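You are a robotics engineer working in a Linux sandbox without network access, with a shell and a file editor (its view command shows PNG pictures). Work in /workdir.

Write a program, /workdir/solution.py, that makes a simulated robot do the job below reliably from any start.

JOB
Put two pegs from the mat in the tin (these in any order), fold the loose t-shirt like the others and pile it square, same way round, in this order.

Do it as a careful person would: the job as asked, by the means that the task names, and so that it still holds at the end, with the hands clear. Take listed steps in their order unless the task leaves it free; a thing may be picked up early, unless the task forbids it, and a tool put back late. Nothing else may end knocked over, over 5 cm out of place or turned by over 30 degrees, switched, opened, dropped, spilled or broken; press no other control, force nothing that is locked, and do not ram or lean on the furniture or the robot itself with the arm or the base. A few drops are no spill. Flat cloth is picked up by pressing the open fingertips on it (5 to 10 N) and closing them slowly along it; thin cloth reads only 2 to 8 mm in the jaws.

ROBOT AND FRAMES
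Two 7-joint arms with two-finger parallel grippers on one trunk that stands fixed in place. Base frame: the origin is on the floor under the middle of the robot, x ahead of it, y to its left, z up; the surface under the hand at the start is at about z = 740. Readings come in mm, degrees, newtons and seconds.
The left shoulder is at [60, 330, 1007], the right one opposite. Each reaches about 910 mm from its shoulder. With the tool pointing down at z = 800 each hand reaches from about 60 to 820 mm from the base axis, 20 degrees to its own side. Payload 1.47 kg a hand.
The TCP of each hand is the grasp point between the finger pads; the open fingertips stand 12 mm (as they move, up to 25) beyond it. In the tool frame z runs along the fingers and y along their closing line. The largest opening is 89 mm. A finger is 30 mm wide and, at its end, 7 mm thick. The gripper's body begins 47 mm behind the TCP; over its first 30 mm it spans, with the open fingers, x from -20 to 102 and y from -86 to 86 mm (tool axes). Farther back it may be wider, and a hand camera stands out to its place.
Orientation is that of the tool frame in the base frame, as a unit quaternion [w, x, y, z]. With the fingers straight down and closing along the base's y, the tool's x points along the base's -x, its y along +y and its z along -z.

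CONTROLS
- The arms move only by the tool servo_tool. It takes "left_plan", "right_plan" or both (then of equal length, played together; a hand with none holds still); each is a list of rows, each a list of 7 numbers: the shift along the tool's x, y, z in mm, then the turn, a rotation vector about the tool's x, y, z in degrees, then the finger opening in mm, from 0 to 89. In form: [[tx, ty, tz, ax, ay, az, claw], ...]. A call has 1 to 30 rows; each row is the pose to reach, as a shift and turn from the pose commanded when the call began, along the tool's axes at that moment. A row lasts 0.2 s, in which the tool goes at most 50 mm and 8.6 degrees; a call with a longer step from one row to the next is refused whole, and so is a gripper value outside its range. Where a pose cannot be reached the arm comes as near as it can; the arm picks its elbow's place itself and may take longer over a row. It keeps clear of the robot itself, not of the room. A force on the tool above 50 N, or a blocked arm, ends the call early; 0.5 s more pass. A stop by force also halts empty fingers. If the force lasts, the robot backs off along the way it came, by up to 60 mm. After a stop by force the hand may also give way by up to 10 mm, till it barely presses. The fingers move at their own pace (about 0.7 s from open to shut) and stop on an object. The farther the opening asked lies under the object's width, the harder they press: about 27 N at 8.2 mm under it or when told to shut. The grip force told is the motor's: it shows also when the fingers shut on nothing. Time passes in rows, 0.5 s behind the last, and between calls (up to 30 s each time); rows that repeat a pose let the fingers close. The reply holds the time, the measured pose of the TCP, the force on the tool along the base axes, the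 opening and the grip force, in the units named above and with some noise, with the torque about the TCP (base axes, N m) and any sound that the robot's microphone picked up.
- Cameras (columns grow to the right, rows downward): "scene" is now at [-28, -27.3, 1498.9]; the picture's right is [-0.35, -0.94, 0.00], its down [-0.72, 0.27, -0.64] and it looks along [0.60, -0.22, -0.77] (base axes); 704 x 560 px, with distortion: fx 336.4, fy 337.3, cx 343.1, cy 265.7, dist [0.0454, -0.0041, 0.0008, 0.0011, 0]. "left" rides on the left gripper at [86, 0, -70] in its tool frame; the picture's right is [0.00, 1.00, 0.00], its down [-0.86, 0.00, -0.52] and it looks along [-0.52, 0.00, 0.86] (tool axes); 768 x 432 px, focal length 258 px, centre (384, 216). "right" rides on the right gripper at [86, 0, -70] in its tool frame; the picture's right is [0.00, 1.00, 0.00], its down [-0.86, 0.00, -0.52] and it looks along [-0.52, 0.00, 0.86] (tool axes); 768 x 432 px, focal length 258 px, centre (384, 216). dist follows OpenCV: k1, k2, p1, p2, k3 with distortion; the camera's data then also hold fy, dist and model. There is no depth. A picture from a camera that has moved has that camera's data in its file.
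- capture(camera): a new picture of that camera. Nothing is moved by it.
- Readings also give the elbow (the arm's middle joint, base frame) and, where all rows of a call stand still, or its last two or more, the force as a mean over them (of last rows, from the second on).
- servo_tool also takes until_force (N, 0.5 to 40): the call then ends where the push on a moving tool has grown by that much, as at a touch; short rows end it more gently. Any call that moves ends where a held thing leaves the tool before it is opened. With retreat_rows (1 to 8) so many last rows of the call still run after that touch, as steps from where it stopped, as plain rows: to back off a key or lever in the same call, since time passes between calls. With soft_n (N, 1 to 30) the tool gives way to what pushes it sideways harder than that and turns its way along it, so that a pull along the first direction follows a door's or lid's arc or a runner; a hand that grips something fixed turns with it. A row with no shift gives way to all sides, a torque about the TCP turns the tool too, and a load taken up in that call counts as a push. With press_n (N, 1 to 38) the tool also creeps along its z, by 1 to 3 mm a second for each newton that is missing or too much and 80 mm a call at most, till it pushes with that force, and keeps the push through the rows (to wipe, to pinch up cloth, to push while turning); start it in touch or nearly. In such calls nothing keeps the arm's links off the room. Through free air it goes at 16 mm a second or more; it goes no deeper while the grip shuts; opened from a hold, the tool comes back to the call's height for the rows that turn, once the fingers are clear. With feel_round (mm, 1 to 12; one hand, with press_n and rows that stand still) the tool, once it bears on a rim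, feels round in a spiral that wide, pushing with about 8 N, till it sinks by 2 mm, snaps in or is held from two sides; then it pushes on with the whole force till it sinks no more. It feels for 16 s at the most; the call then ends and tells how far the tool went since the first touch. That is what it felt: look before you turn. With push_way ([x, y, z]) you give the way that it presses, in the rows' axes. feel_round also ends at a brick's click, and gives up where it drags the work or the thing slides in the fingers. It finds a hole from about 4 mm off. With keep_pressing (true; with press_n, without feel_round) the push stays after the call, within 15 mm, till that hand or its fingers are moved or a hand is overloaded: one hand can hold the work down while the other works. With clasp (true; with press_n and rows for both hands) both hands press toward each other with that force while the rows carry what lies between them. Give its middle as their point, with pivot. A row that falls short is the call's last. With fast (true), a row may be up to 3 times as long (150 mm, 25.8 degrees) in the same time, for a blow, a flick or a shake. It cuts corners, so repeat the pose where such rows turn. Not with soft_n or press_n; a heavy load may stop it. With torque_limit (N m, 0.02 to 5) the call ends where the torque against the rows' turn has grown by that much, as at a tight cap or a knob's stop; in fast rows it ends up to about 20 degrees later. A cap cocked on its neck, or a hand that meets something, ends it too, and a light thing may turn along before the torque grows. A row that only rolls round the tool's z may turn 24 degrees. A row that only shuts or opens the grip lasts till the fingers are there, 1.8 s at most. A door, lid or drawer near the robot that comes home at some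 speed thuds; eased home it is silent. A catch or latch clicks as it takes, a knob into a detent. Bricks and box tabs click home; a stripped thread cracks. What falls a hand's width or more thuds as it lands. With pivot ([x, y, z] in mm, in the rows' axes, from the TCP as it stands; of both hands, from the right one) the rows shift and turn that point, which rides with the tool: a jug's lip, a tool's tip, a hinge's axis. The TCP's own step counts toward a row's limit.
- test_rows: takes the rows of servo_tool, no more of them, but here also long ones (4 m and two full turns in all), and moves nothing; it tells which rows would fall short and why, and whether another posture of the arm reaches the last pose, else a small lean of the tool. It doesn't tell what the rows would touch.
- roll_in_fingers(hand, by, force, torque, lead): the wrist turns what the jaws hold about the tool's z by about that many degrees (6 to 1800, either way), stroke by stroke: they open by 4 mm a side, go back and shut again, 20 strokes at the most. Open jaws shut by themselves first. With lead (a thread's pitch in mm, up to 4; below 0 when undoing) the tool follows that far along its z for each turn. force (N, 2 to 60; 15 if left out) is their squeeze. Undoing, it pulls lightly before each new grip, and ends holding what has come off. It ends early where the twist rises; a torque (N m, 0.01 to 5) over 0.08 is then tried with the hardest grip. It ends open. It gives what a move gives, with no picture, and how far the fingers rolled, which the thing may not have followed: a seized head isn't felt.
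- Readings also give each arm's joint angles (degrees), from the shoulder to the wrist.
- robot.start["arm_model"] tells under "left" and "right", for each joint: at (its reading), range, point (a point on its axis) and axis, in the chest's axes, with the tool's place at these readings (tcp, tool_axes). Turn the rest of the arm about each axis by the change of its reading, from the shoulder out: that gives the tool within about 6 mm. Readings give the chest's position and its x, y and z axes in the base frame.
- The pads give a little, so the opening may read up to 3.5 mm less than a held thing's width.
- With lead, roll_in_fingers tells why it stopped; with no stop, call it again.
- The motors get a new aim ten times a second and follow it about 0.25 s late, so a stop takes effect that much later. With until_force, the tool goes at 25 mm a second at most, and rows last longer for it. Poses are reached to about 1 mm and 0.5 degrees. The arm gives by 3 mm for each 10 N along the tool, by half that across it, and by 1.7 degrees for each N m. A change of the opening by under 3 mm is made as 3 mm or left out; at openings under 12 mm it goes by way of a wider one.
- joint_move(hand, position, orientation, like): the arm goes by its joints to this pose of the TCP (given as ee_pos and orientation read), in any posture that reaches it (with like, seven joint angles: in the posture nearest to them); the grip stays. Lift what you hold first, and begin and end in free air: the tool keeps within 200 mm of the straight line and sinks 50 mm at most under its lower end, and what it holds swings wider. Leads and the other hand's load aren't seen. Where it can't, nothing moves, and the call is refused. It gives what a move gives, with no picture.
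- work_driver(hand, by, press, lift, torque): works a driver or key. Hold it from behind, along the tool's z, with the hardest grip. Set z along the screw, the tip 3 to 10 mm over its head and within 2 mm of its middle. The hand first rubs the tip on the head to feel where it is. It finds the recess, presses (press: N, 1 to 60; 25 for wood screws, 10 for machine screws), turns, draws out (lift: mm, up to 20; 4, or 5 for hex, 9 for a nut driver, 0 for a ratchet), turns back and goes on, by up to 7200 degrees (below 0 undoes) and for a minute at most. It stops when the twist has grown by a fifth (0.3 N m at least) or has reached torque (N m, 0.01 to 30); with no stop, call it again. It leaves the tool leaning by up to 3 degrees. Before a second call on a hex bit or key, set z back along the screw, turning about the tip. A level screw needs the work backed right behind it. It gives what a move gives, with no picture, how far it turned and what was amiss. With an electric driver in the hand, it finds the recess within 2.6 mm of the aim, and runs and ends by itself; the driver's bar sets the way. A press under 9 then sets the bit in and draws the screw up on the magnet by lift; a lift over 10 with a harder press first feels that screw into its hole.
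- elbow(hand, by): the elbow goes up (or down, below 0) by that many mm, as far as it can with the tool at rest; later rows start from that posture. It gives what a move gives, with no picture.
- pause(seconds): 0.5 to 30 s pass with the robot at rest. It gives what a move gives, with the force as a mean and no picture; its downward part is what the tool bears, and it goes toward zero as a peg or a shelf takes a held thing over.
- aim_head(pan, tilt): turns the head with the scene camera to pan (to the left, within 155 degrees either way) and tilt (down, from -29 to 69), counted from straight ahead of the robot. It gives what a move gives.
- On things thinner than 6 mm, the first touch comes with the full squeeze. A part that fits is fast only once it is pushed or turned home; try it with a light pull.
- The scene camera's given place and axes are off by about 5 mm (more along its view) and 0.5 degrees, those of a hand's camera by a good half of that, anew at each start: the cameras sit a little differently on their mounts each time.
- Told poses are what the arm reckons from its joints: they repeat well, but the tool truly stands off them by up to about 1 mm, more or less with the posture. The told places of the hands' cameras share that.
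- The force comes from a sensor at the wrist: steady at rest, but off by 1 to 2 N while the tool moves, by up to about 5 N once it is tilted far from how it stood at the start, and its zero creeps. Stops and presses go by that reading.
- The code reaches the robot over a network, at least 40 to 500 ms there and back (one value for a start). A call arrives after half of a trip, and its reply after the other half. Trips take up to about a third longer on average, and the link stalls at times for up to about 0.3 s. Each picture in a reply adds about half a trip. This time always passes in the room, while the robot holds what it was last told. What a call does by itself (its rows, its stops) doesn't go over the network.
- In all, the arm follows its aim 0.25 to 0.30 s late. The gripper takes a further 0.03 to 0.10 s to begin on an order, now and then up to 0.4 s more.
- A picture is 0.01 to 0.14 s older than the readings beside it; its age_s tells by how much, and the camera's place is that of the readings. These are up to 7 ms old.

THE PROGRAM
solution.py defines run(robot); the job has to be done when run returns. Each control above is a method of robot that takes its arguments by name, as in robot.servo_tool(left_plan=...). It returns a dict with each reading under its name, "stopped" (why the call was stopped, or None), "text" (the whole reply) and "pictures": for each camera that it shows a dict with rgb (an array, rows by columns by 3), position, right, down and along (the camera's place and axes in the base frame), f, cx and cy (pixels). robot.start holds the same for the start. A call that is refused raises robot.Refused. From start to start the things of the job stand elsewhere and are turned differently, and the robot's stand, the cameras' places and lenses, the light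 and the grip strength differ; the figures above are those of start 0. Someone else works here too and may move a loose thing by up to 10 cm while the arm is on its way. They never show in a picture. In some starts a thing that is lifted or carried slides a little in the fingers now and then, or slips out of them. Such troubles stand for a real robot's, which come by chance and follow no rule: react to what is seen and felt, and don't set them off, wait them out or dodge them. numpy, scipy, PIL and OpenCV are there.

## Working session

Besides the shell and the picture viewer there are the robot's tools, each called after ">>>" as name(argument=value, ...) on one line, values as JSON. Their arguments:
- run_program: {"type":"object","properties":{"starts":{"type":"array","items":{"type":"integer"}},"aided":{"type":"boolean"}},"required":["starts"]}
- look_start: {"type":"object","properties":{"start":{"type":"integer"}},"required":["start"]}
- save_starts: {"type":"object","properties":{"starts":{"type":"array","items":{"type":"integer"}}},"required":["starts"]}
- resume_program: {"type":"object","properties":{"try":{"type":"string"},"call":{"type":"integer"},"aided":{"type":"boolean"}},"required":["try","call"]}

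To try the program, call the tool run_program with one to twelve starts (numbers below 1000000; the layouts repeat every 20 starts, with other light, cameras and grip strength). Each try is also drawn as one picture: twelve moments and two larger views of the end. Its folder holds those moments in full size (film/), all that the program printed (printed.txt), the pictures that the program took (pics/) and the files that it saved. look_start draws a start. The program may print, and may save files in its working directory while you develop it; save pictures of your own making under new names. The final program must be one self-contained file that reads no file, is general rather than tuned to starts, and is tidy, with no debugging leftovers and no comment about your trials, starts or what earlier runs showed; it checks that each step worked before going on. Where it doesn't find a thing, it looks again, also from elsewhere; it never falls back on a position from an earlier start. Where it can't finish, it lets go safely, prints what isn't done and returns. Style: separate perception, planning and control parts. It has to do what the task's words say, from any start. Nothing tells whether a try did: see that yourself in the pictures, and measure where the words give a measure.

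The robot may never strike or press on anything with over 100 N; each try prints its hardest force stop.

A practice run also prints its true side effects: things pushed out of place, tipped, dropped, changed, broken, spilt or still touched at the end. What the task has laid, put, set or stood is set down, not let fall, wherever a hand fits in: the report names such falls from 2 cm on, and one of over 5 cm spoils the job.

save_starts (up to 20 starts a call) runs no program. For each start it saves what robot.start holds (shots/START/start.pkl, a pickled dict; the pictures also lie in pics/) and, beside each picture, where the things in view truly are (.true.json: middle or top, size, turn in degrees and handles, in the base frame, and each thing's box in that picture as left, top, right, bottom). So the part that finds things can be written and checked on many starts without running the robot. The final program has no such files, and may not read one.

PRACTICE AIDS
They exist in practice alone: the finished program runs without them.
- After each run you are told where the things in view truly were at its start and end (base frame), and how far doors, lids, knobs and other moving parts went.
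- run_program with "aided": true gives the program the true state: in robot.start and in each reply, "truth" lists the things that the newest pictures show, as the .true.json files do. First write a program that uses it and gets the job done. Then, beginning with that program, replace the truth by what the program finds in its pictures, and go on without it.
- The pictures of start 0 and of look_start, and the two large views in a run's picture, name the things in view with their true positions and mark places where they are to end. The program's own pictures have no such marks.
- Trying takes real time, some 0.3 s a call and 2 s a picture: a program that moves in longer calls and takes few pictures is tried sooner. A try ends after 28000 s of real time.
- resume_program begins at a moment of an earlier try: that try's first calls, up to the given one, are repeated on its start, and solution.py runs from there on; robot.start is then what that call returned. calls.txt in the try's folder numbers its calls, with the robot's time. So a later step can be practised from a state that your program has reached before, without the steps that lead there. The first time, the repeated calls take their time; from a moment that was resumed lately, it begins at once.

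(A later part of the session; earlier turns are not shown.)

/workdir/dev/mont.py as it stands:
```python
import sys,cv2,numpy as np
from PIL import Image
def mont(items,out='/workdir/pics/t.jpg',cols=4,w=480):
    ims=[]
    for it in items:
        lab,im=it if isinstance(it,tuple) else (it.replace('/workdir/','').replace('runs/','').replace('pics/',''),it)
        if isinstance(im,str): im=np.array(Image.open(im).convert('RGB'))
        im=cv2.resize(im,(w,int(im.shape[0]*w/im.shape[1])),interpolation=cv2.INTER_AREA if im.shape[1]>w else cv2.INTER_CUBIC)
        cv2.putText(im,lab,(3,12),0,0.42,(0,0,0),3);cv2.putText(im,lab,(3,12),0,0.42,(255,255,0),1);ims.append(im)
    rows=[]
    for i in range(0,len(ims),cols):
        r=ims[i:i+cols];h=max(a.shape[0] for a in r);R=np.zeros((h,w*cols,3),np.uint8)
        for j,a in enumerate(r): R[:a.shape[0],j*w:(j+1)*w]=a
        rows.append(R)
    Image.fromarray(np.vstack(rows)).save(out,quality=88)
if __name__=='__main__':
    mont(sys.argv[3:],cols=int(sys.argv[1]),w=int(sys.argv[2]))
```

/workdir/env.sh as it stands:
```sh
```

```bash
cd /workdir; cat dev/spy.py | head -60; ls runs/030_start13; cat runs/030_start13/*.txt | cut -c1-330 | head -80
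```

```text
"""dev wrapper: logs calls, saves pictures with truth"""
import os,sys,time,json,traceback,builtins
import numpy as np
from PIL import Image
class Spy:
    def __init__(s,robot,core,scene=True,limit=4000):
        s.r=robot;s.start=robot.start;s.Refused=robot.Refused;s.core=core;s.t0=time.time();s.f=open('log.txt','a',buffering=1)
        s.n=0;s.calls=0;s.last=robot.start;s.truth=None;s.things={};s.scene=scene;s.limit=limit;s.see(robot.start)
        d=os.getcwd();s.id=int(d.split('start')[-1].split('_')[0]) if 'start' in d else 0
        core.print=lambda *a:s.log('PRINT',*a)
    def see(s,r):
        for t in r.get('truth') or []:
            if t['name']=='green t-shirt': s.truth=t
        s.all=r.get('truth')
    def log(s,*a): print(f'[{time.time()-s.t0:.0f}|{s.last["time"]}|c{s.calls}]',*a,file=s.f)
    def where(s):
        st=[f for f in traceback.extract_stack() if f.filename.endswith('core.py')]
        names=[f.name for f in st if f.name not in('move','picture','run','look_from','order')]
        return '.'.join(names[-2:])
    def brief(s,r,hands):
        o=[]
        for h in hands:
            o.append(f"{h[0]} {np.round(r[h+'_ee_pos']).astype(int).tolist()} gap {r[h+'_finger_gap']} F {r[h+'_ft_force']} q {[round(q) for q in r[h+'_joint angles']]};".replace(', ',','))
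        return o+[(r['stopped'] or '')[:90]]+[l[:170] for l in r['text'].split('\n') if 'reach' in l or 'sound' in l or 'heard' in l]
    def servo_tool(s,**k):
        if time.time()-s.t0>s.limit: raise TimeoutError
        r=s.last=s.r.servo_tool(**k);s.calls+=1;s.see(r);hs=[h for h in('left','right') if h+'_plan' in k]
        s.log(s.where(),len(k[hs[0]+'_plan']),*[a for a in k if 'plan' not in a and a!='push_way'],*s.brief(r,hs))
        if s.scene and 'peg' not in s.where() and 'press_n' not in k and any(k[h+'_plan'][-1][6]==0 for h in hs): s.capture(camera='scene')
        return r
    def joint_move(s,**k):
        r=s.last=s.r.joint_move(**k);s.calls+=1;s.log('joint',*s.brief(r,[k['hand']]));return r
    def capture(s,camera):
        r=s.r.capture(camera=camera);s.calls+=1;s.see(r);s.n+=1;p=r['pictures'][camera];tag=s.where().split('.')
        tag=tag[-1] if tag[-1] not in('look_at_shirt','let_go','pinch') else tag[0]
        name=f'{camera[0]}{s.n:03d}_{tag}'
        Image.fromarray(p['rgb']).save(name+'.png',compress_level=1)
        json.dump({**{k:(v.tolist() if hasattr(v,'tolist') else v) for k,v in p.items() if k!='rgb'},'truth':s.truth,'all':s.all,'call':s.calls},open(name+'.json','w'))
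        t=s.truth
        if camera!='scene': s.log('  pic',name,*([np.array(t['own_corners']+[t['neck']]).astype(int).tolist(),t['lies_open'],t['top_z']] if t else []))
        return r
    def __getattr__(s,n): return getattr(s.r,n)
    def watch(s,*names):
        def show(v):
            if isinstance(v,s.core.Frame): return f'F({v.origin[0]:.0f},{v.origin[1]:.0f},{v.angle:.1f})'
            if isinstance(v,np.ndarray): return 'mask' if v.size>9 else str(v.round(1).tolist())
            if isinstance(v,dict): return '{'+','.join(f'{a}:{show(b)}' for a,b in v.items())+'}'
            if isinstance(v,(tuple,list)): return '('+','.join(show(a) for a in v)+')'
            return f'{v:.1f}' if isinstance(v,(float,np.floating)) else str(v)
        s.show=show
        for n in names:
            def wrap(f,n=n):
                def g(*a,**k):
                    v=f(*a,**k);s.log('  =',n,show(v));return v
                return g
            if hasattr(s.core,n): setattr(s.core,n,wrap(getattr(s.core,n)))
def main(robot,fn,**k):
    sys.path.insert(0,'/workdir/dev')
    import core
    spy=Spy(robot,core,**k)
calls.txt
film
film.png
log.txt
pics
printed.txt
r001_.json
r001_.png
r002_.json
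r002_.png
r003_.json
r003_.png
s004_.json
s004_.png
s005_.json
s005_.png
s006_.json
s006_.png
s007_.json
s007_.png
solution.py
1 3.8 s joint_move
2 8.0 s joint_move
3 9.4 s servo_tool
4 9.7 s capture
5 11.5 s servo_tool
6 11.8 s test_rows
7 12.1 s test_rows
8 12.3 s test_rows
9 12.6 s test_rows
10 12.9 s test_rows
11 13.2 s test_rows
12 13.5 s test_rows
13 13.8 s test_rows
14 15.4 s servo_tool
15 15.7 s capture
16 18.7 s servo_tool
17 19.8 s joint_move
18 20.0 s test_rows
19 20.3 s test_rows
20 20.6 s test_rows
21 20.9 s test_rows
22 21.1 s test_rows
23 21.4 s test_rows
24 21.7 s test_rows
25 22.1 s test_rows
26 25.1 s servo_tool
27 25.3 s capture
28 27.9 s servo_tool
29 28.2 s capture
30 31.0 s servo_tool
31 31.3 s capture
32 31.8 s test_rows
33 34.4 s servo_tool
34 34.6 s capture
35 35.1 s test_rows
36 36.9 s servo_tool
37 37.2 s capture
38 37.7 s test_rows
[5|3.8|c1] joint l [400,90,1000] gap 88.8 F [0.1,0.1,0.1] q [35,-11,0,124,0,68,-10]; 
[12|8.0|c2] joint r [380,-400,1200] gap 88.8 F [-0.2,-0.2,-0.1] q [-18,-49,0,129,10,70,-20]; 
[15|9.4|c3]  3 fast l [400,90,1000] gap 88.8 F [0.0,-0.1,0.1] q [35,-11,0,124,0,68,-10]; r [389,-326,1116] gap 88.8 F [0.0,-0.1,-0.1] q [-16,-56,10,146,14,59,-11]; 
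[16|9.4|c4]   pic r001_ [[587, -389, 742], [511, -408, 741], [490, -287, 741], [567, -458, 743], [415, -332, 741]] 0.17 867.0
[18|11.5|c5]  3 fast r [306,-374,880] gap 88.8 F [0.2,0.0,0.0] q [-20,-42,11,166,9,54,-17]; 
[18|11.5|c5] T 0 [306.5, -374.3, 880.4] [-20.3, -41.6, 10.7, 166.5, 9.1, 54.0, -17.4]
[18|11.5|c5] T 0 316 -365 every row is in reach
[19|11.5|c5] T 0 316 -385 every row is in reach
[19|11.5|c5] T 0 308 -365 every row is in reach
[19|11.5|c5] T 0 308 -385 every row is in reach
[20|11.5|c5] T 0 300 -365 every row is in reach
[20|11.5|c5] T 0 300 -385 every row is in reach
[21|11.5|c5] T 0 292 -365 every row is in reach
[22|11.5|c5] T 0 292 -385 every row is in reach
[24|15.4|c6]  4 fast l [400,90,1000] gap 88.8 F [-0.1,0.1,-0.2] q [35,-11,1,124,0,68,-9]; r [390,-324,1117] gap 88.8 F [0.0,-0.1,-0.2] q [-16,-56,11,145,15,59,-12]; 
[26|15.4|c7]   pic r002_ [[587, -389, 742], [511, -408, 741], [490, -287, 741], [567, -458, 743], [415, -332, 741]] 0.17 867.0
[30|18.7|c8]  10 fast r [307,-375,880] gap 88.8 F [0.5,0.1,0.0] q [-63,-62,52,163,47,73,131]; 
[32|19.8|c9] joint r [307,-375,880] gap 88.8 F [0.1,0.0,-0.2] q [-62,-60,51,163,46,72,132]; 
[32|19.8|c9] T 180 [307.0, -374.8, 880.0] [-62.1, -60.5, 50.8, 162.9, 45.9, 71.7, 131.7]
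[33|19.8|c9] T 180 316 -365 every row is in reach
[34|19.8|c9] T 180 316 -385 every row is in reach
[35|19.8|c9] T 180 308 -365 every row is in reach
[35|19.8|c9] T 180 308 -385 every row is in reach
[36|19.8|c9] T 180 300 -365 every row is in reach
[37|19.8|c9] T 180 300 -385 every row is in reach
[38|19.8|c9] T 180 292 -365 every row is in reach
[38|19.8|c9] T 180 292 -385 every row is in reach
[42|25.1|c10]  11 fast l [401,90,1000] gap 88.8 F [-0.2,-0.1,-0.1] q [35,-11,0,123,0,68,-10]; r [380,-401,1199] gap 88.8 F [-0.2,0.0,-0.6] q [-17,-48,-1,129,9,70,-18]; 
[44|25.1|c11]   pic r003_ [[587, -389, 742], [511, -408, 741], [490, -287, 741], [567, -458, 743], [415, -332, 741]] 0.17 867.0
[46|27.9|c12]  7 fast l [664,-222,869] gap 0.0 F [0.1,0.0,0.3] q [30,58,17,64,26,23,-57]; r [669,-416,875] gap 0.0 F [0.1,-0.2,0.1] q [-22,32,13,90,6,56,95]; 
[52|31.0|c14]  5 l [508,-239,982] gap 0.0 F [0.0,0.0,-0.1] q [59,37,-9,70,4,54,-20]; r [508,-421,983] gap 0.0 F [0.2,0.0,0.2] q [-31,-9,12,128,25,55,77]; 
[54|31.0|c15] T lay 353 every row is in reach
[57|34.4|c16]  5 l [497,-241,983] gap 0.0 F [0.2,0.1,-0.2] q [60,36,-10,71,3,54,-19]; r [499,-423,982] gap 0.0 F [0.2,0.1,-0.1] q [-31,-11,11,129,25,56,76]; 
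[59|34.4|c17] T lay 345 every row is in reach
[61|36.9|c18]  5 l [489,-240,982] gap 0.0 F [0.1,0.0,-0.2] q [60,34,-10,74,3,52,-18]; r [489,-422,983] gap 0.0 F [0.6,-0.3,-0.5] q [-31,-13,11,131,25,56,76]; 
[64|36.9|c19] T lay 335 every row is in reach
[64|36.9|c19] END
```

```bash
cd /workdir; cmp solution.py dev/core.py && cmp solution.py tmp/core_030.py && echo same; cp -r parts tmp/parts_v11
```

```text
same
```

>>> run_program(starts=[302,313,301,305,304])

```text
start 302: the program ran to its end; ended at 343 s after 173 calls; force stops 0; side effects: none; picture: runs/031_start302/film.png
truly, at the start (base frame, mm): peg middle [456.0, -111.0, 756.0], turned -98.0 degrees; tin top [626.0, -103.0, 752.0], turned -87.0 degrees; peg middle [516.0, -109.0, 756.0], turned -73.0 degrees; green t-shirt middle [524.0, -365.0, 775.0], its own corners (two of the hem, then the upper outer ends) [[444.0, -360.0, 742.0], [519.0, -342.0, 741.0], [541.0, -463.0, 741.0], [463.0, -292.0, 743.0]], the middle of its top edge [615.0, -418.0, 741.0], 17% lying open; mat middle [556.0, -107.0, 744.0], turned -87.0 degrees; tin middle [626.0, -103.0, 768.0], turned -87.0 degrees
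truly, at the end (base frame, mm): peg middle [651.0, -91.0, 760.0], turned -83.0 degrees; tin top [635.0, -91.0, 752.0], turned -84.0 degrees; peg middle [612.0, -93.0, 760.0], turned -83.0 degrees; green t-shirt middle [521.0, -813.0, 801.0], its own corners (two of the hem, then the upper outer ends) [[619.0, -740.0, 799.0], [648.0, -811.0, 800.0], [504.0, -773.0, 796.0], [568.0, -795.0, 795.0]], the middle of its top edge [630.0, -794.0, 799.0], 29% lying open; mat middle [556.0, -107.0, 744.0], turned -87.0 degrees; folded green t-shirt middle [531.0, -815.0, 779.0], turned -74.0 degrees; tin middle [635.0, -91.0, 768.0], turned -84.0 degrees; folded green t-shirt middle [541.0, -802.0, 758.0], turned -77.0 degrees; cream linen board middle [537.0, -811.0, 744.0], turned -76.0 degrees
Done.

start 313: the program ran to its end; ended at 337 s after 169 calls; force stops 0; side effects: none; picture: runs/031_start313/film.png
truly, at the start (base frame, mm): peg middle [421.0, -114.0, 756.0], turned -100.0 degrees; tin top [591.0, -110.0, 752.0], turned -89.0 degrees; peg middle [481.0, -112.0, 756.0], turned -75.0 degrees; green t-shirt middle [506.0, -385.0, 775.0], its own corners (two of the hem, then the upper outer ends) [[587.0, -389.0, 742.0], [511.0, -408.0, 741.0], [490.0, -287.0, 741.0], [567.0, -458.0, 743.0]], the middle of its top edge [415.0, -332.0, 741.0], 17% lying open; mat middle [521.0, -111.0, 744.0], turned -89.0 degrees; tin middle [591.0, -110.0, 768.0], turned -89.0 degrees; folded green t-shirt middle [565.0, -767.0, 779.0], turned -90.0 degrees; folded green t-shirt middle [574.0, -764.0, 758.0], turned -92.0 degrees; cream linen board middle [571.0, -765.0, 744.0], turned -91.0 degrees
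truly, at the end (base frame, mm): peg middle [608.0, -107.0, 760.0], turned -90.0 degrees; tin top [592.0, -110.0, 752.0], turned -89.0 degrees; peg middle [569.0, -107.0, 760.0], turned -91.0 degrees; green t-shirt middle [552.0, -760.0, 802.0], its own corners (two of the hem, then the upper outer ends) [[671.0, -718.0, 799.0], [674.0, -766.0, 803.0], [510.0, -765.0, 802.0], [576.0, -745.0, 794.0]], the middle of its top edge [663.0, -764.0, 804.0], 28% lying open; mat middle [522.0, -112.0, 744.0], turned -89.0 degrees; tin middle [592.0, -110.0, 768.0], turned -89.0 degrees; folded green t-shirt middle [569.0, -761.0, 779.0], turned -86.0 degrees; folded green t-shirt middle [581.0, -754.0, 758.0], turned -88.0 degrees; cream linen board middle [575.0, -758.0, 744.0], turned -87.0 degrees
Taking a side again: the right hand caught no cloth
Taking a side again: something slipped out of the fingers
Taking the shoulders again: the right hand caught no cloth
Done.

start 301: the program ran to its end; ended at 717 s after 307 calls; force stops 0; side effects: none; picture: runs/031_start301/film.png
truly, at the start (base frame, mm): peg middle [388.0, 16.0, 756.0], turned -123.0 degrees; tin top [546.0, -48.0, 752.0], turned -112.0 degrees; peg middle [444.0, -7.0, 756.0], turned -98.0 degrees; green t-shirt middle [524.0, -365.0, 775.0], its own corners (two of the hem, then the upper outer ends) [[444.0, -360.0, 742.0], [519.0, -342.0, 741.0], [541.0, -463.0, 741.0], [463.0, -292.0, 743.0]], the middle of its top edge [615.0, -418.0, 741.0], 17% lying open; mat middle [481.0, -22.0, 744.0], turned -112.0 degrees; tin middle [546.0, -48.0, 768.0], turned -112.0 degrees; folded green t-shirt middle [477.0, -779.0, 779.0], turned -94.0 degrees; folded green t-shirt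 middle [486.0, -780.0, 758.0], turned -97.0 degrees; cream linen board middle [483.0, -777.0, 744.0], turned -96.0 degrees
truly, at the end (base frame, mm): peg middle [554.0, -53.0, 760.0], turned -113.0 degrees; tin top [538.0, -45.0, 752.0], turned -113.0 degrees; peg middle [519.0, -38.0, 760.0], turned -112.0 degrees; green t-shirt middle [487.0, -792.0, 803.0], its own corners (two of the hem, then the upper outer ends) [[613.0, -761.0, 799.0], [586.0, -834.0, 801.0], [457.0, -869.0, 801.0], [509.0, -793.0, 801.0]], the middle of its top edge [599.0, -779.0, 799.0], 30% lying open; mat middle [473.0, -16.0, 744.0], turned -114.0 degrees; tin middle [538.0, -45.0, 768.0], turned -113.0 degrees; folded green t-shirt middle [483.0, -787.0, 779.0], turned -92.0 degrees; folded green t-shirt middle [492.0, -785.0, 758.0], turned -95.0 degrees; cream linen board middle [488.0, -784.0, 744.0], turned -93.0 degrees
Done.

start 305: the program ran to its end; ended at 510 s after 222 calls; force stops 0; side effects: none; picture: runs/031_start305/film.png
truly, at the start (base frame, mm): peg middle [389.0, 30.0, 756.0], turned -106.0 degrees; tin top [558.0, 15.0, 752.0], turned -95.0 degrees; peg middle [449.0, 25.0, 756.0], turned -81.0 degrees; green t-shirt middle [524.0, -365.0, 775.0], its own corners (two of the hem, then the upper outer ends) [[444.0, -360.0, 742.0], [519.0, -342.0, 741.0], [541.0, -463.0, 741.0], [463.0, -292.0, 743.0]], the middle of its top edge [615.0, -418.0, 741.0], 17% lying open; tin middle [558.0, 15.0, 768.0], turned -95.0 degrees; mat middle [489.0, 21.0, 744.0], turned -95.0 degrees
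truly, at the end (base frame, mm): peg middle [575.0, 17.0, 760.0], turned -94.0 degrees; tin top [558.0, 15.0, 752.0], turned -95.0 degrees; peg middle [537.0, 19.0, 760.0], turned -96.0 degrees; green t-shirt middle [492.0, -808.0, 802.0], its own corners (two of the hem, then the upper outer ends) [[623.0, -776.0, 798.0], [596.0, -840.0, 805.0], [474.0, -805.0, 794.0], [530.0, -832.0, 809.0]], the middle of its top edge [598.0, -836.0, 806.0], 28% lying open; mat middle [489.0, 21.0, 744.0], turned -95.0 degrees; tin middle [558.0, 15.0, 768.0], turned -95.0 degrees; folded green t-shirt middle [498.0, -808.0, 779.0], turned -101.0 degrees; folded green t-shirt middle [508.0, -812.0, 758.0], turned -104.0 degrees; cream linen board middle [504.0, -806.0, 744.0], turned -102.0 degrees
Done.

start 304: the program ran to its end; ended at 330 s after 166 calls; force stops 0; side effects: none; picture: runs/031_start304/film.png
truly, at the start (base frame, mm): peg middle [388.0, -92.0, 756.0], turned -72.0 degrees; tin top [537.0, -11.0, 752.0], turned -61.0 degrees; peg middle [441.0, -64.0, 756.0], turned -47.0 degrees; green t-shirt middle [506.0, -385.0, 775.0], its own corners (two of the hem, then the upper outer ends) [[587.0, -389.0, 742.0], [511.0, -408.0, 741.0], [490.0, -287.0, 741.0], [567.0, -458.0, 743.0]], the middle of its top edge [415.0, -332.0, 741.0], 17% lying open; tin middle [537.0, -11.0, 768.0], turned -61.0 degrees; mat middle [476.0, -44.0, 744.0], turned -61.0 degrees; folded green t-shirt middle [510.0, -733.0, 779.0], turned -82.0 degrees; folded green t-shirt middle [522.0, -723.0, 758.0], turned -85.0 degrees; cream linen board middle [515.0, -730.0, 744.0], turned -83.0 degrees
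truly, at the end (base frame, mm): peg middle [552.0, -5.0, 760.0], turned -63.0 degrees; tin top [538.0, -11.0, 752.0], turned -61.0 degrees; peg middle [518.0, -23.0, 760.0], turned -62.0 degrees; green t-shirt middle [506.0, -741.0, 801.0], its own corners (two of the hem, then the upper outer ends) [[624.0, -683.0, 799.0], [627.0, -757.0, 799.0], [551.0, -713.0, 795.0], [504.0, -691.0, 805.0]], the middle of its top edge [603.0, -695.0, 801.0], 30% lying open; mat middle [477.0, -45.0, 744.0], turned -61.0 degrees; tin middle [538.0, -11.0, 768.0], turned -61.0 degrees; folded green t-shirt middle [513.0, -740.0, 779.0], turned -81.0 degrees; folded green t-shirt middle [525.0, -728.0, 758.0], turned -83.0 degrees; cream linen board middle [518.0, -736.0, 744.0], turned -82.0 degrees
Taking the shoulders again: the left hand caught no cloth
Done.
```

```bash
cd /workdir; . ./env.sh; cat tmp/evu.py; python3 tmp/evu.py 031 302:531,-815,-74 313:569,-761,-86 301:483,-787,-92 305:498,-808,-101 304:513,-740,-81; python3 tmp/gap.py 031 >/tmp/gap.txt; cat /tmp/gap.txt; cp pics/t.jpg pics/t_packs.jpg; python3 tmp/evu.py 031 302:531,-815,-74 313:569,-761,-86 301:483,-787,-92 305:498,-808,-101 304:513,-740,-81 >/dev/null
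```

```text
"""evu.py run start:x,y,yaw ... : the laid shirt against the true pile (unaided runs)"""
import sys,glob,os
sys.path.insert(0,'/workdir/dev')
from core import *
from geo import load
from mont import mont
it=[];run=sys.argv[1]
for a in sys.argv[2:]:
    s,t=a.split(':');x,y,yaw=map(float,t.split(',')[:3])
    fs=sorted(glob.glob(f'/workdir/runs/{run}_start{s}/pics/*_right.png'));f=fs[-1]
    if len(t.split(','))>3: f=[g for g in fs if t.split(',')[3]+'_right' in g][0]
    p=load(f)
    fr=Frame((x,y),yaw+90)
    view=View(p,799);mask=min(cloth_blobs(view),key=lambda m:length(GRID[m].mean(0)-fr.origin))
    b=bulk_box(GRID[mask],fr.angle);m=bounding_box(GRID[mask],fr.angle);ch=find_chest(view,mask)
    print(s,'bulk %.0fx%.0f'%b[1:],'off u,v',fr.local(b.frame.origin).round(),'turn %.0f'%wrap(b.frame.angle-fr.angle),'minrect %.0fx%.0f'%m[1:],'over L,far,R,near',overhang(mask,Box(fr,215,244)).round(),'stick',overhang(mask,b).round(),'leaves',ch and fr.local(ch.world((0,LEAVES_V))).round(),ch and round(wrap(ch.angle-fr.angle-180)))
    g=np.arange(170,-170,-0.75);U,V=np.meshgrid(g,g);P=fr.world(np.dstack([U,V]));P=np.dstack([P,np.full(U.shape,799)])
    im=cv2.remap(np.ascontiguousarray(p['rgb']),project(p,P).astype(np.float32),None,cv2.INTER_CUBIC)
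    md=np.median(im[180:270,180:270,1]);im=np.clip((im.astype(float)-md*0.3)*190/md,0,255).astype(np.uint8)
    px=lambda u,v:(int((170-u)/0.75),int((170-v)/0.75))
    cv2.rectangle(im,px(107.5,122),px(-107.5,-122),(255,0,255),1)
    it.append((s+' '+os.path.basename(f),im))
mont(it,cols=min(4,len(it)),w=450)
302 bulk 220x241 off u,v [3. 3.] turn -1 minrect 223x249 over L,far,R,near [8. 5. 1. 2.] stick [2. 4. 2. 4.] leaves [-10.  17.] -2
313 bulk 218x246 off u,v [ 0. -4.] turn -0 minrect 221x251 over L,far,R,near [4. 1. 3. 7.] stick [2. 3. 2. 3.] leaves [-9.  6.] -1
301 bulk 233x246 off u,v [-6.  7.] turn -2 minrect 243x254 over L,far,R,near [ 7. 17. 21. -3.] stick [7. 6. 3. 2.] leaves [ 8. 21.] -1
305 bulk 211x237 off u,v [1. 4.] turn -1 minrect 214x244 over L,far,R,near [ 0.  4. -1. -3.] stick [2. 2. 2. 3.] leaves [-7. 28.] -5
304 bulk 223x246 off u,v [2. 1.] turn 2 minrect 229x252 over L,far,R,near [11.  4.  8.  6.] stick [4. 3. 3. 4.] leaves [17.  8.] 11
301 323 board [ 462. -328.] -1 251x313 moved [-0.  1.] 252x313 pack 210x237 a 2 [('l', [648.0, -250.0], 6, 45, 704), ('r', [656.0, -406.0], 17, 12, 517)]
302 175 board [ 457. -345.] 0 250x310 moved [0. 0.] 250x310 pack 212x236 a 1 [('l', [654.0, -266.0], 22, 51, 720), ('r', [650.0, -430.0], 16, 12, 516)]
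304 163 board [ 463. -327.] -1 250x310 moved [-0.  0.] 250x310 pack 209x234 a -1 [('l', [650.0, -244.0], 10, 39, 703), ('r', [654.0, -406.0], 15, 12, 512)]
305 230 board [ 460. -324.] -2 249x310 moved [0. 0.] 249x309 pack 202x230 a 2 [('l', [646.0, -250.0], 7, 42, 702), ('r', [650.0, -402.0], 15, 12, 511)]
313 178 board [ 461. -344.] -2 256x317 moved [-0. -0.] 256x318 pack 209x238 a 6 [('l', [647.0, -265.0], 7, 45, 714), ('r', [662.0, -425.0], 22, 12, 531)]
```

View /workdir/pics/t.jpg

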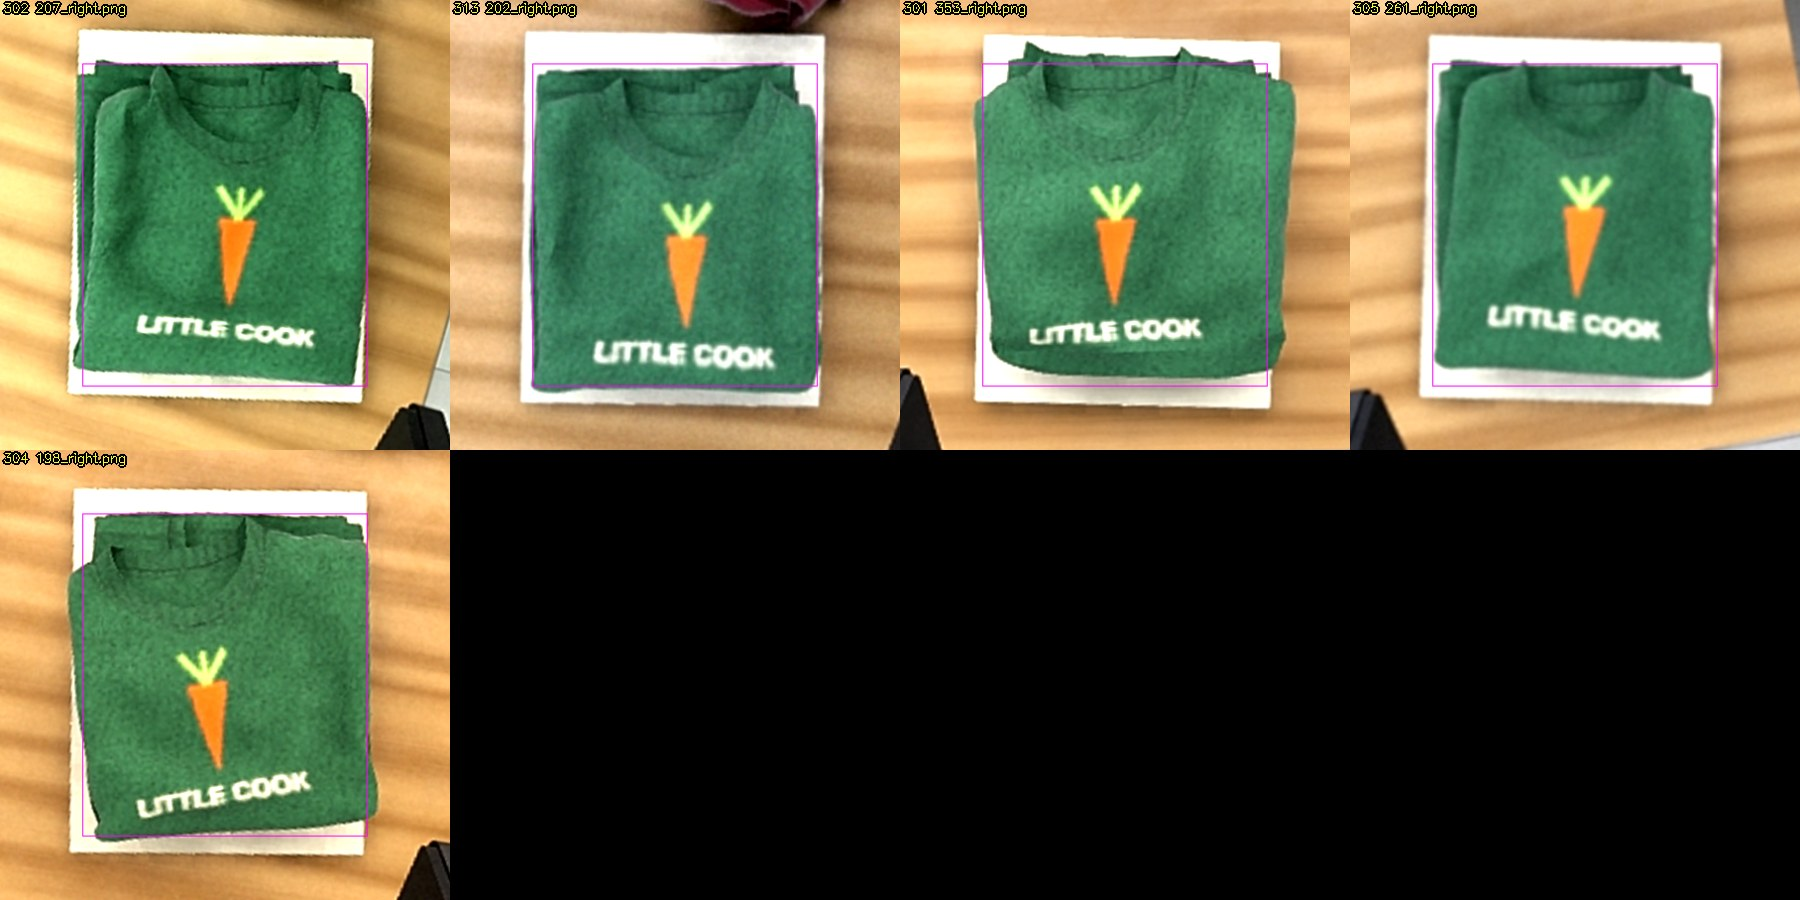

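```bash
cd /workdir; . ./env.sh; cat tmp/all.py tmp/z.py | head -50; cp pics/t_packs.jpg /tmp/tp.jpg; python3 tmp/all.py 031:304 70 200 5
```

```text
"""all.py run:start [from to] : the program's own pictures"""
import sys,glob,os
sys.path.insert(0,'/workdir/dev')
import numpy as np
from PIL import Image
from mont import mont
run,s=sys.argv[1].split(':');lo,hi=(int(sys.argv[2]),int(sys.argv[3])) if len(sys.argv)>3 else (1,9999)
cols=int(sys.argv[4]) if len(sys.argv)>4 else 4
fs=[f for f in sorted(glob.glob(f'/workdir/runs/{run}_start{s}/pics/*.png')) if lo<=int(os.path.basename(f)[:3])<=hi]
mont([(os.path.basename(f)[:-4],np.array(Image.open(f).convert('RGB'))) for f in fs],cols=cols,w=1800//cols)
print(len(fs))
"""z.py cols run:start:pic[:z] ... : rectified zoom on the loose shirt"""
import sys,glob,os
sys.path.insert(0,'/workdir/dev')
from core import *
from geo import load
from mont import mont
def zoom(p,c,z,half=(200,290),res=1.0):
    xs=np.arange(c[0]+half[1],c[0]-half[1],-res);ys=np.arange(c[1]+half[0],c[1]-half[0],-res)
    Y,X=np.meshgrid(ys,xs);P=np.dstack([X,Y,np.full(X.shape,z)])
    im=cv2.remap(np.ascontiguousarray(p['rgb']),project(p,P).astype(np.float32),None,cv2.INTER_CUBIC)
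    v=View(p,z);md=np.median(v.rgb[v.green()][:,1]);im=np.clip((im.astype(float)-md*0.35)*200/md,0,255).astype(np.uint8)
    return im,(lambda q:(int(round((ys[0]-q[1])/res)),int(round((xs[0]-q[0])/res))))
if __name__=='__main__':
    it=[]
    for a in sys.argv[2:]:
        run,s,n,*r=a.split(':');z=float(r[0]) if r else 746
        p=load(f'/workdir/runs/{run}_start{s}/pics/{n}_right.png');v=View(p,z)
        bl=cloth_blobs(v);m=min(bl,key=lambda b:length(GRID[b].mean(0)-((600,-330) if len(r)<2 else (float(r[1]),float(r[2])))));c=GRID[m].mean(0)
        im,px=zoom(p,c,z,(190,290) if not r else (190,200));b=bulk_box(GRID[m],0);print(a,c.round(),'%.0fx%.0f'%b[1:],round(b.frame.angle))
        it.append((a,im))
    cols=int(sys.argv[1]);mont(it,cols=cols,w=1800//cols)
16
```

View /workdir/pics/t.jpg

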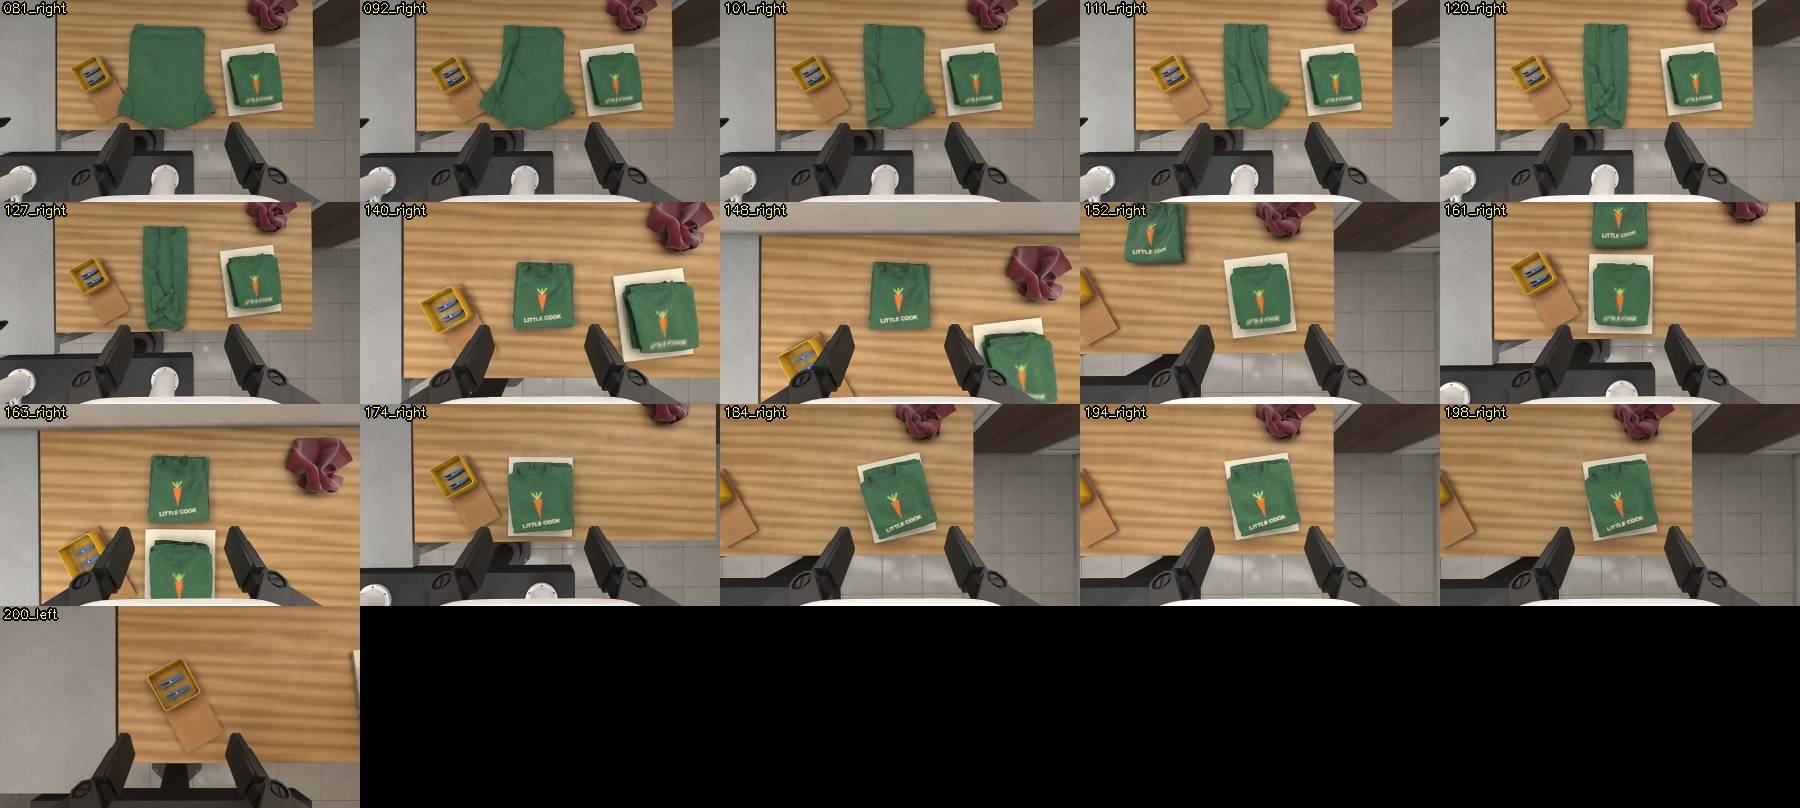

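```bash
cd /workdir; . ./env.sh; ls runs/031_start301/pics | tail -22 | tr '\n' ' '; python3 tmp/z.py 4 031:304:127:746 031:304:140:752:560:-330 031:304:163:752:760:-330 031:304:174:805:460:-330 031:301:323:752:760:-330
```

```text
290_right.json 290_right.png 301_right.json 301_right.png 309_right.json 309_right.png 312_right.json 312_right.png 321_right.json 321_right.png 323_right.json 323_right.png 334_right.json 334_right.png 343_right.json 343_right.png 351_right.json 351_right.png 353_right.json 353_right.png 355_left.json 355_left.png 031:304:127:746 [ 538. -335.] 202x476 0
031:304:140:752:560:-330 [ 585. -337.] 210x232 -1
031:304:163:752:760:-330 [ 759. -326.] 209x234 -1
031:304:174:805:460:-330 [ 458. -330.] 219x242 2
031:301:323:752:760:-330 [ 759. -326.] 210x237 2
```

```bash
cd /workdir; . ./env.sh; python3 tmp/z.py 4 031:304:127:746 031:304:140:752:560:-330 031:304:163:752:760:-330 031:304:174:805:460:-330 031:301:290:746 031:301:301:752:560:-330 031:301:323:752:760:-330 031:301:334:805:460:-330
```

```text
031:304:127:746 [ 538. -335.] 202x476 0
031:304:140:752:560:-330 [ 585. -337.] 210x232 -1
031:304:163:752:760:-330 [ 759. -326.] 209x234 -1
031:304:174:805:460:-330 [ 458. -330.] 219x242 2
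031:301:290:746 [ 536. -361.] 194x473 5
031:301:301:752:560:-330 [ 582. -352.] 210x235 0
031:301:323:752:760:-330 [ 759. -326.] 210x237 2
031:301:334:805:460:-330 [ 463. -333.] 230x243 -1
```

View /workdir/pics/t.jpg

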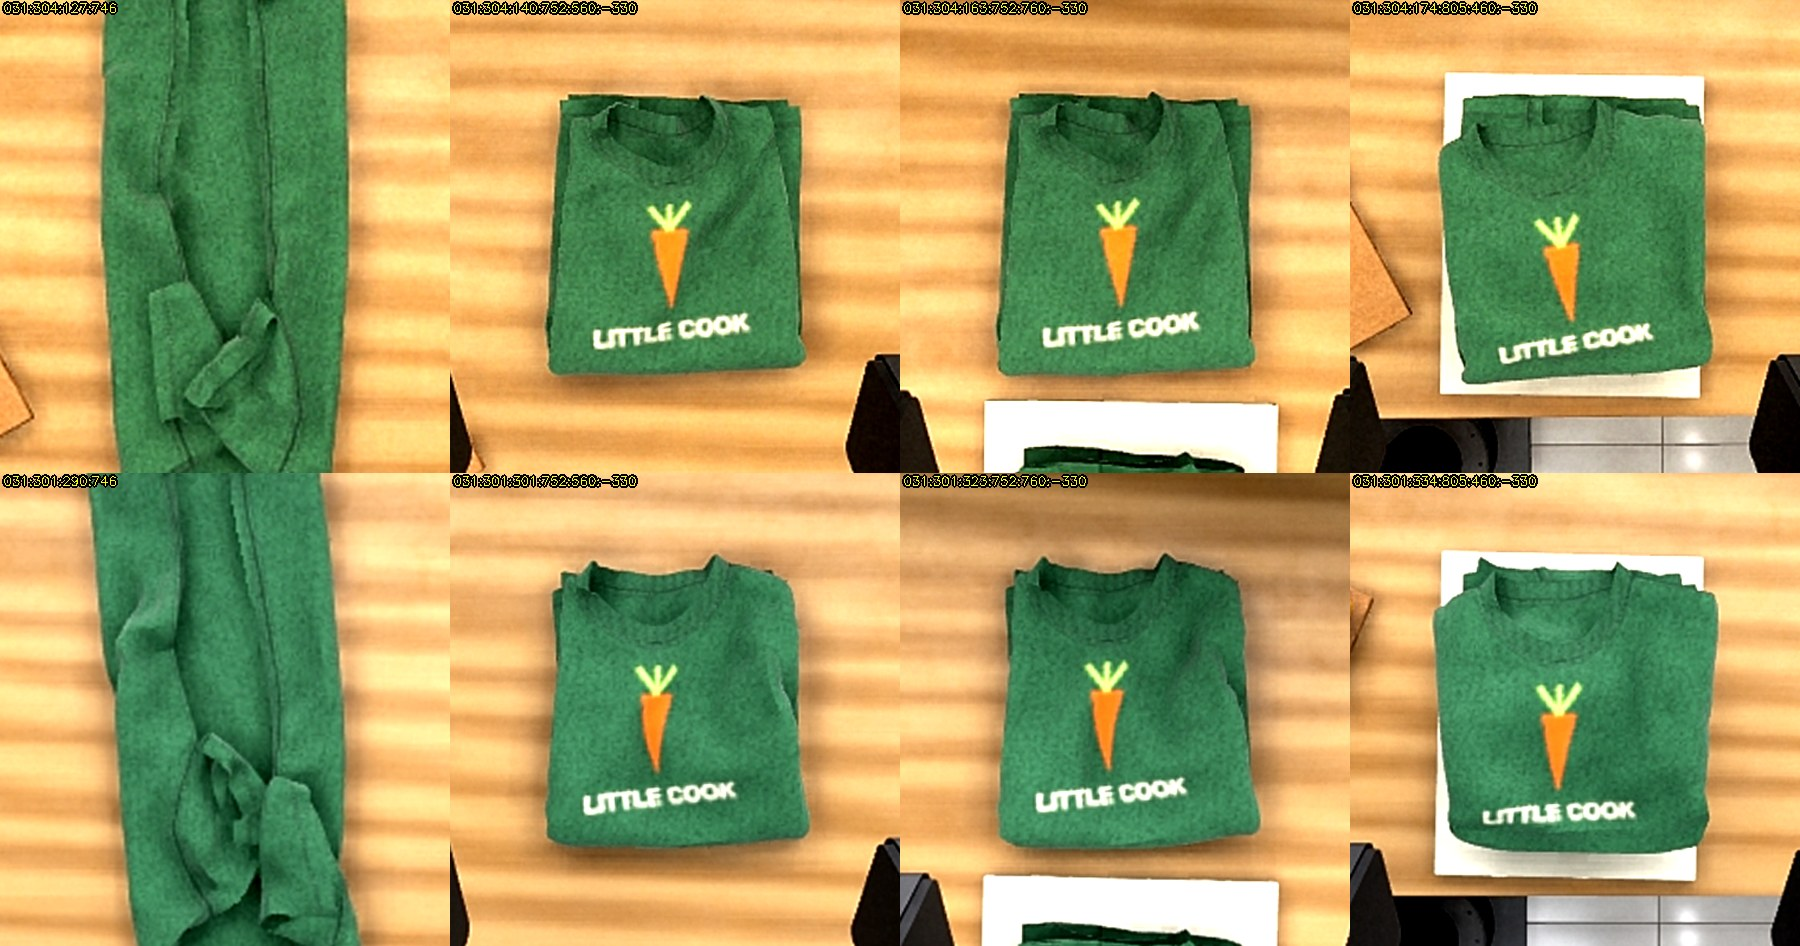

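```bash
cd /workdir; nproc; for d in runs/031_* runs/028_*; do f=$(ls -tr --time-style=+%H:%M -l $d/pics | sed -n '2p' | awk '{print $6}'); l=$(ls -t --time-style=+%H:%M -l $d/pics | sed -n '2p' | awk '{print $6}'); echo $d $f $l $(stat -c %y $d/film.png | cut -c12-16) $(tail -1 $d/calls.txt); done
```

```text
2
runs/031_start301 00:00 00:00 00:00 307 716.7 s capture
runs/031_start302 00:00 00:00 00:00 173 343.2 s capture
runs/031_start304 00:00 00:00 00:00 166 330.1 s capture
runs/031_start305 00:00 00:00 00:00 222 509.6 s capture
runs/031_start313 00:00 00:00 00:00 169 337.3 s capture
runs/028_start201 00:00 00:00 00:00 231 473.6 s capture
runs/028_start205 00:00 00:00 00:00 166 360.1 s capture
runs/028_start206 00:00 00:00 00:00 162 348.6 s capture
runs/028_start208 00:00 00:00 00:00 162 304.1 s capture
runs/028_start212 00:00 00:00 00:00 345 742.7 s capture
runs/028_start215 00:00 00:00 00:00 157 335.1 s capture
runs/028_start217 00:00 00:00 00:00 168 373.3 s capture
runs/028_start219 00:00 00:00 00:00 282 644.9 s capture
runs/028_start222 00:00 00:00 00:00 289 603.4 s capture
runs/028_start224 00:00 00:00 00:00 150 333.2 s capture
runs/028_start233 00:00 00:00 00:00 628 1438.3 s capture
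runs/028_start238 00:00 00:00 00:00 155 305.6 s capture
```

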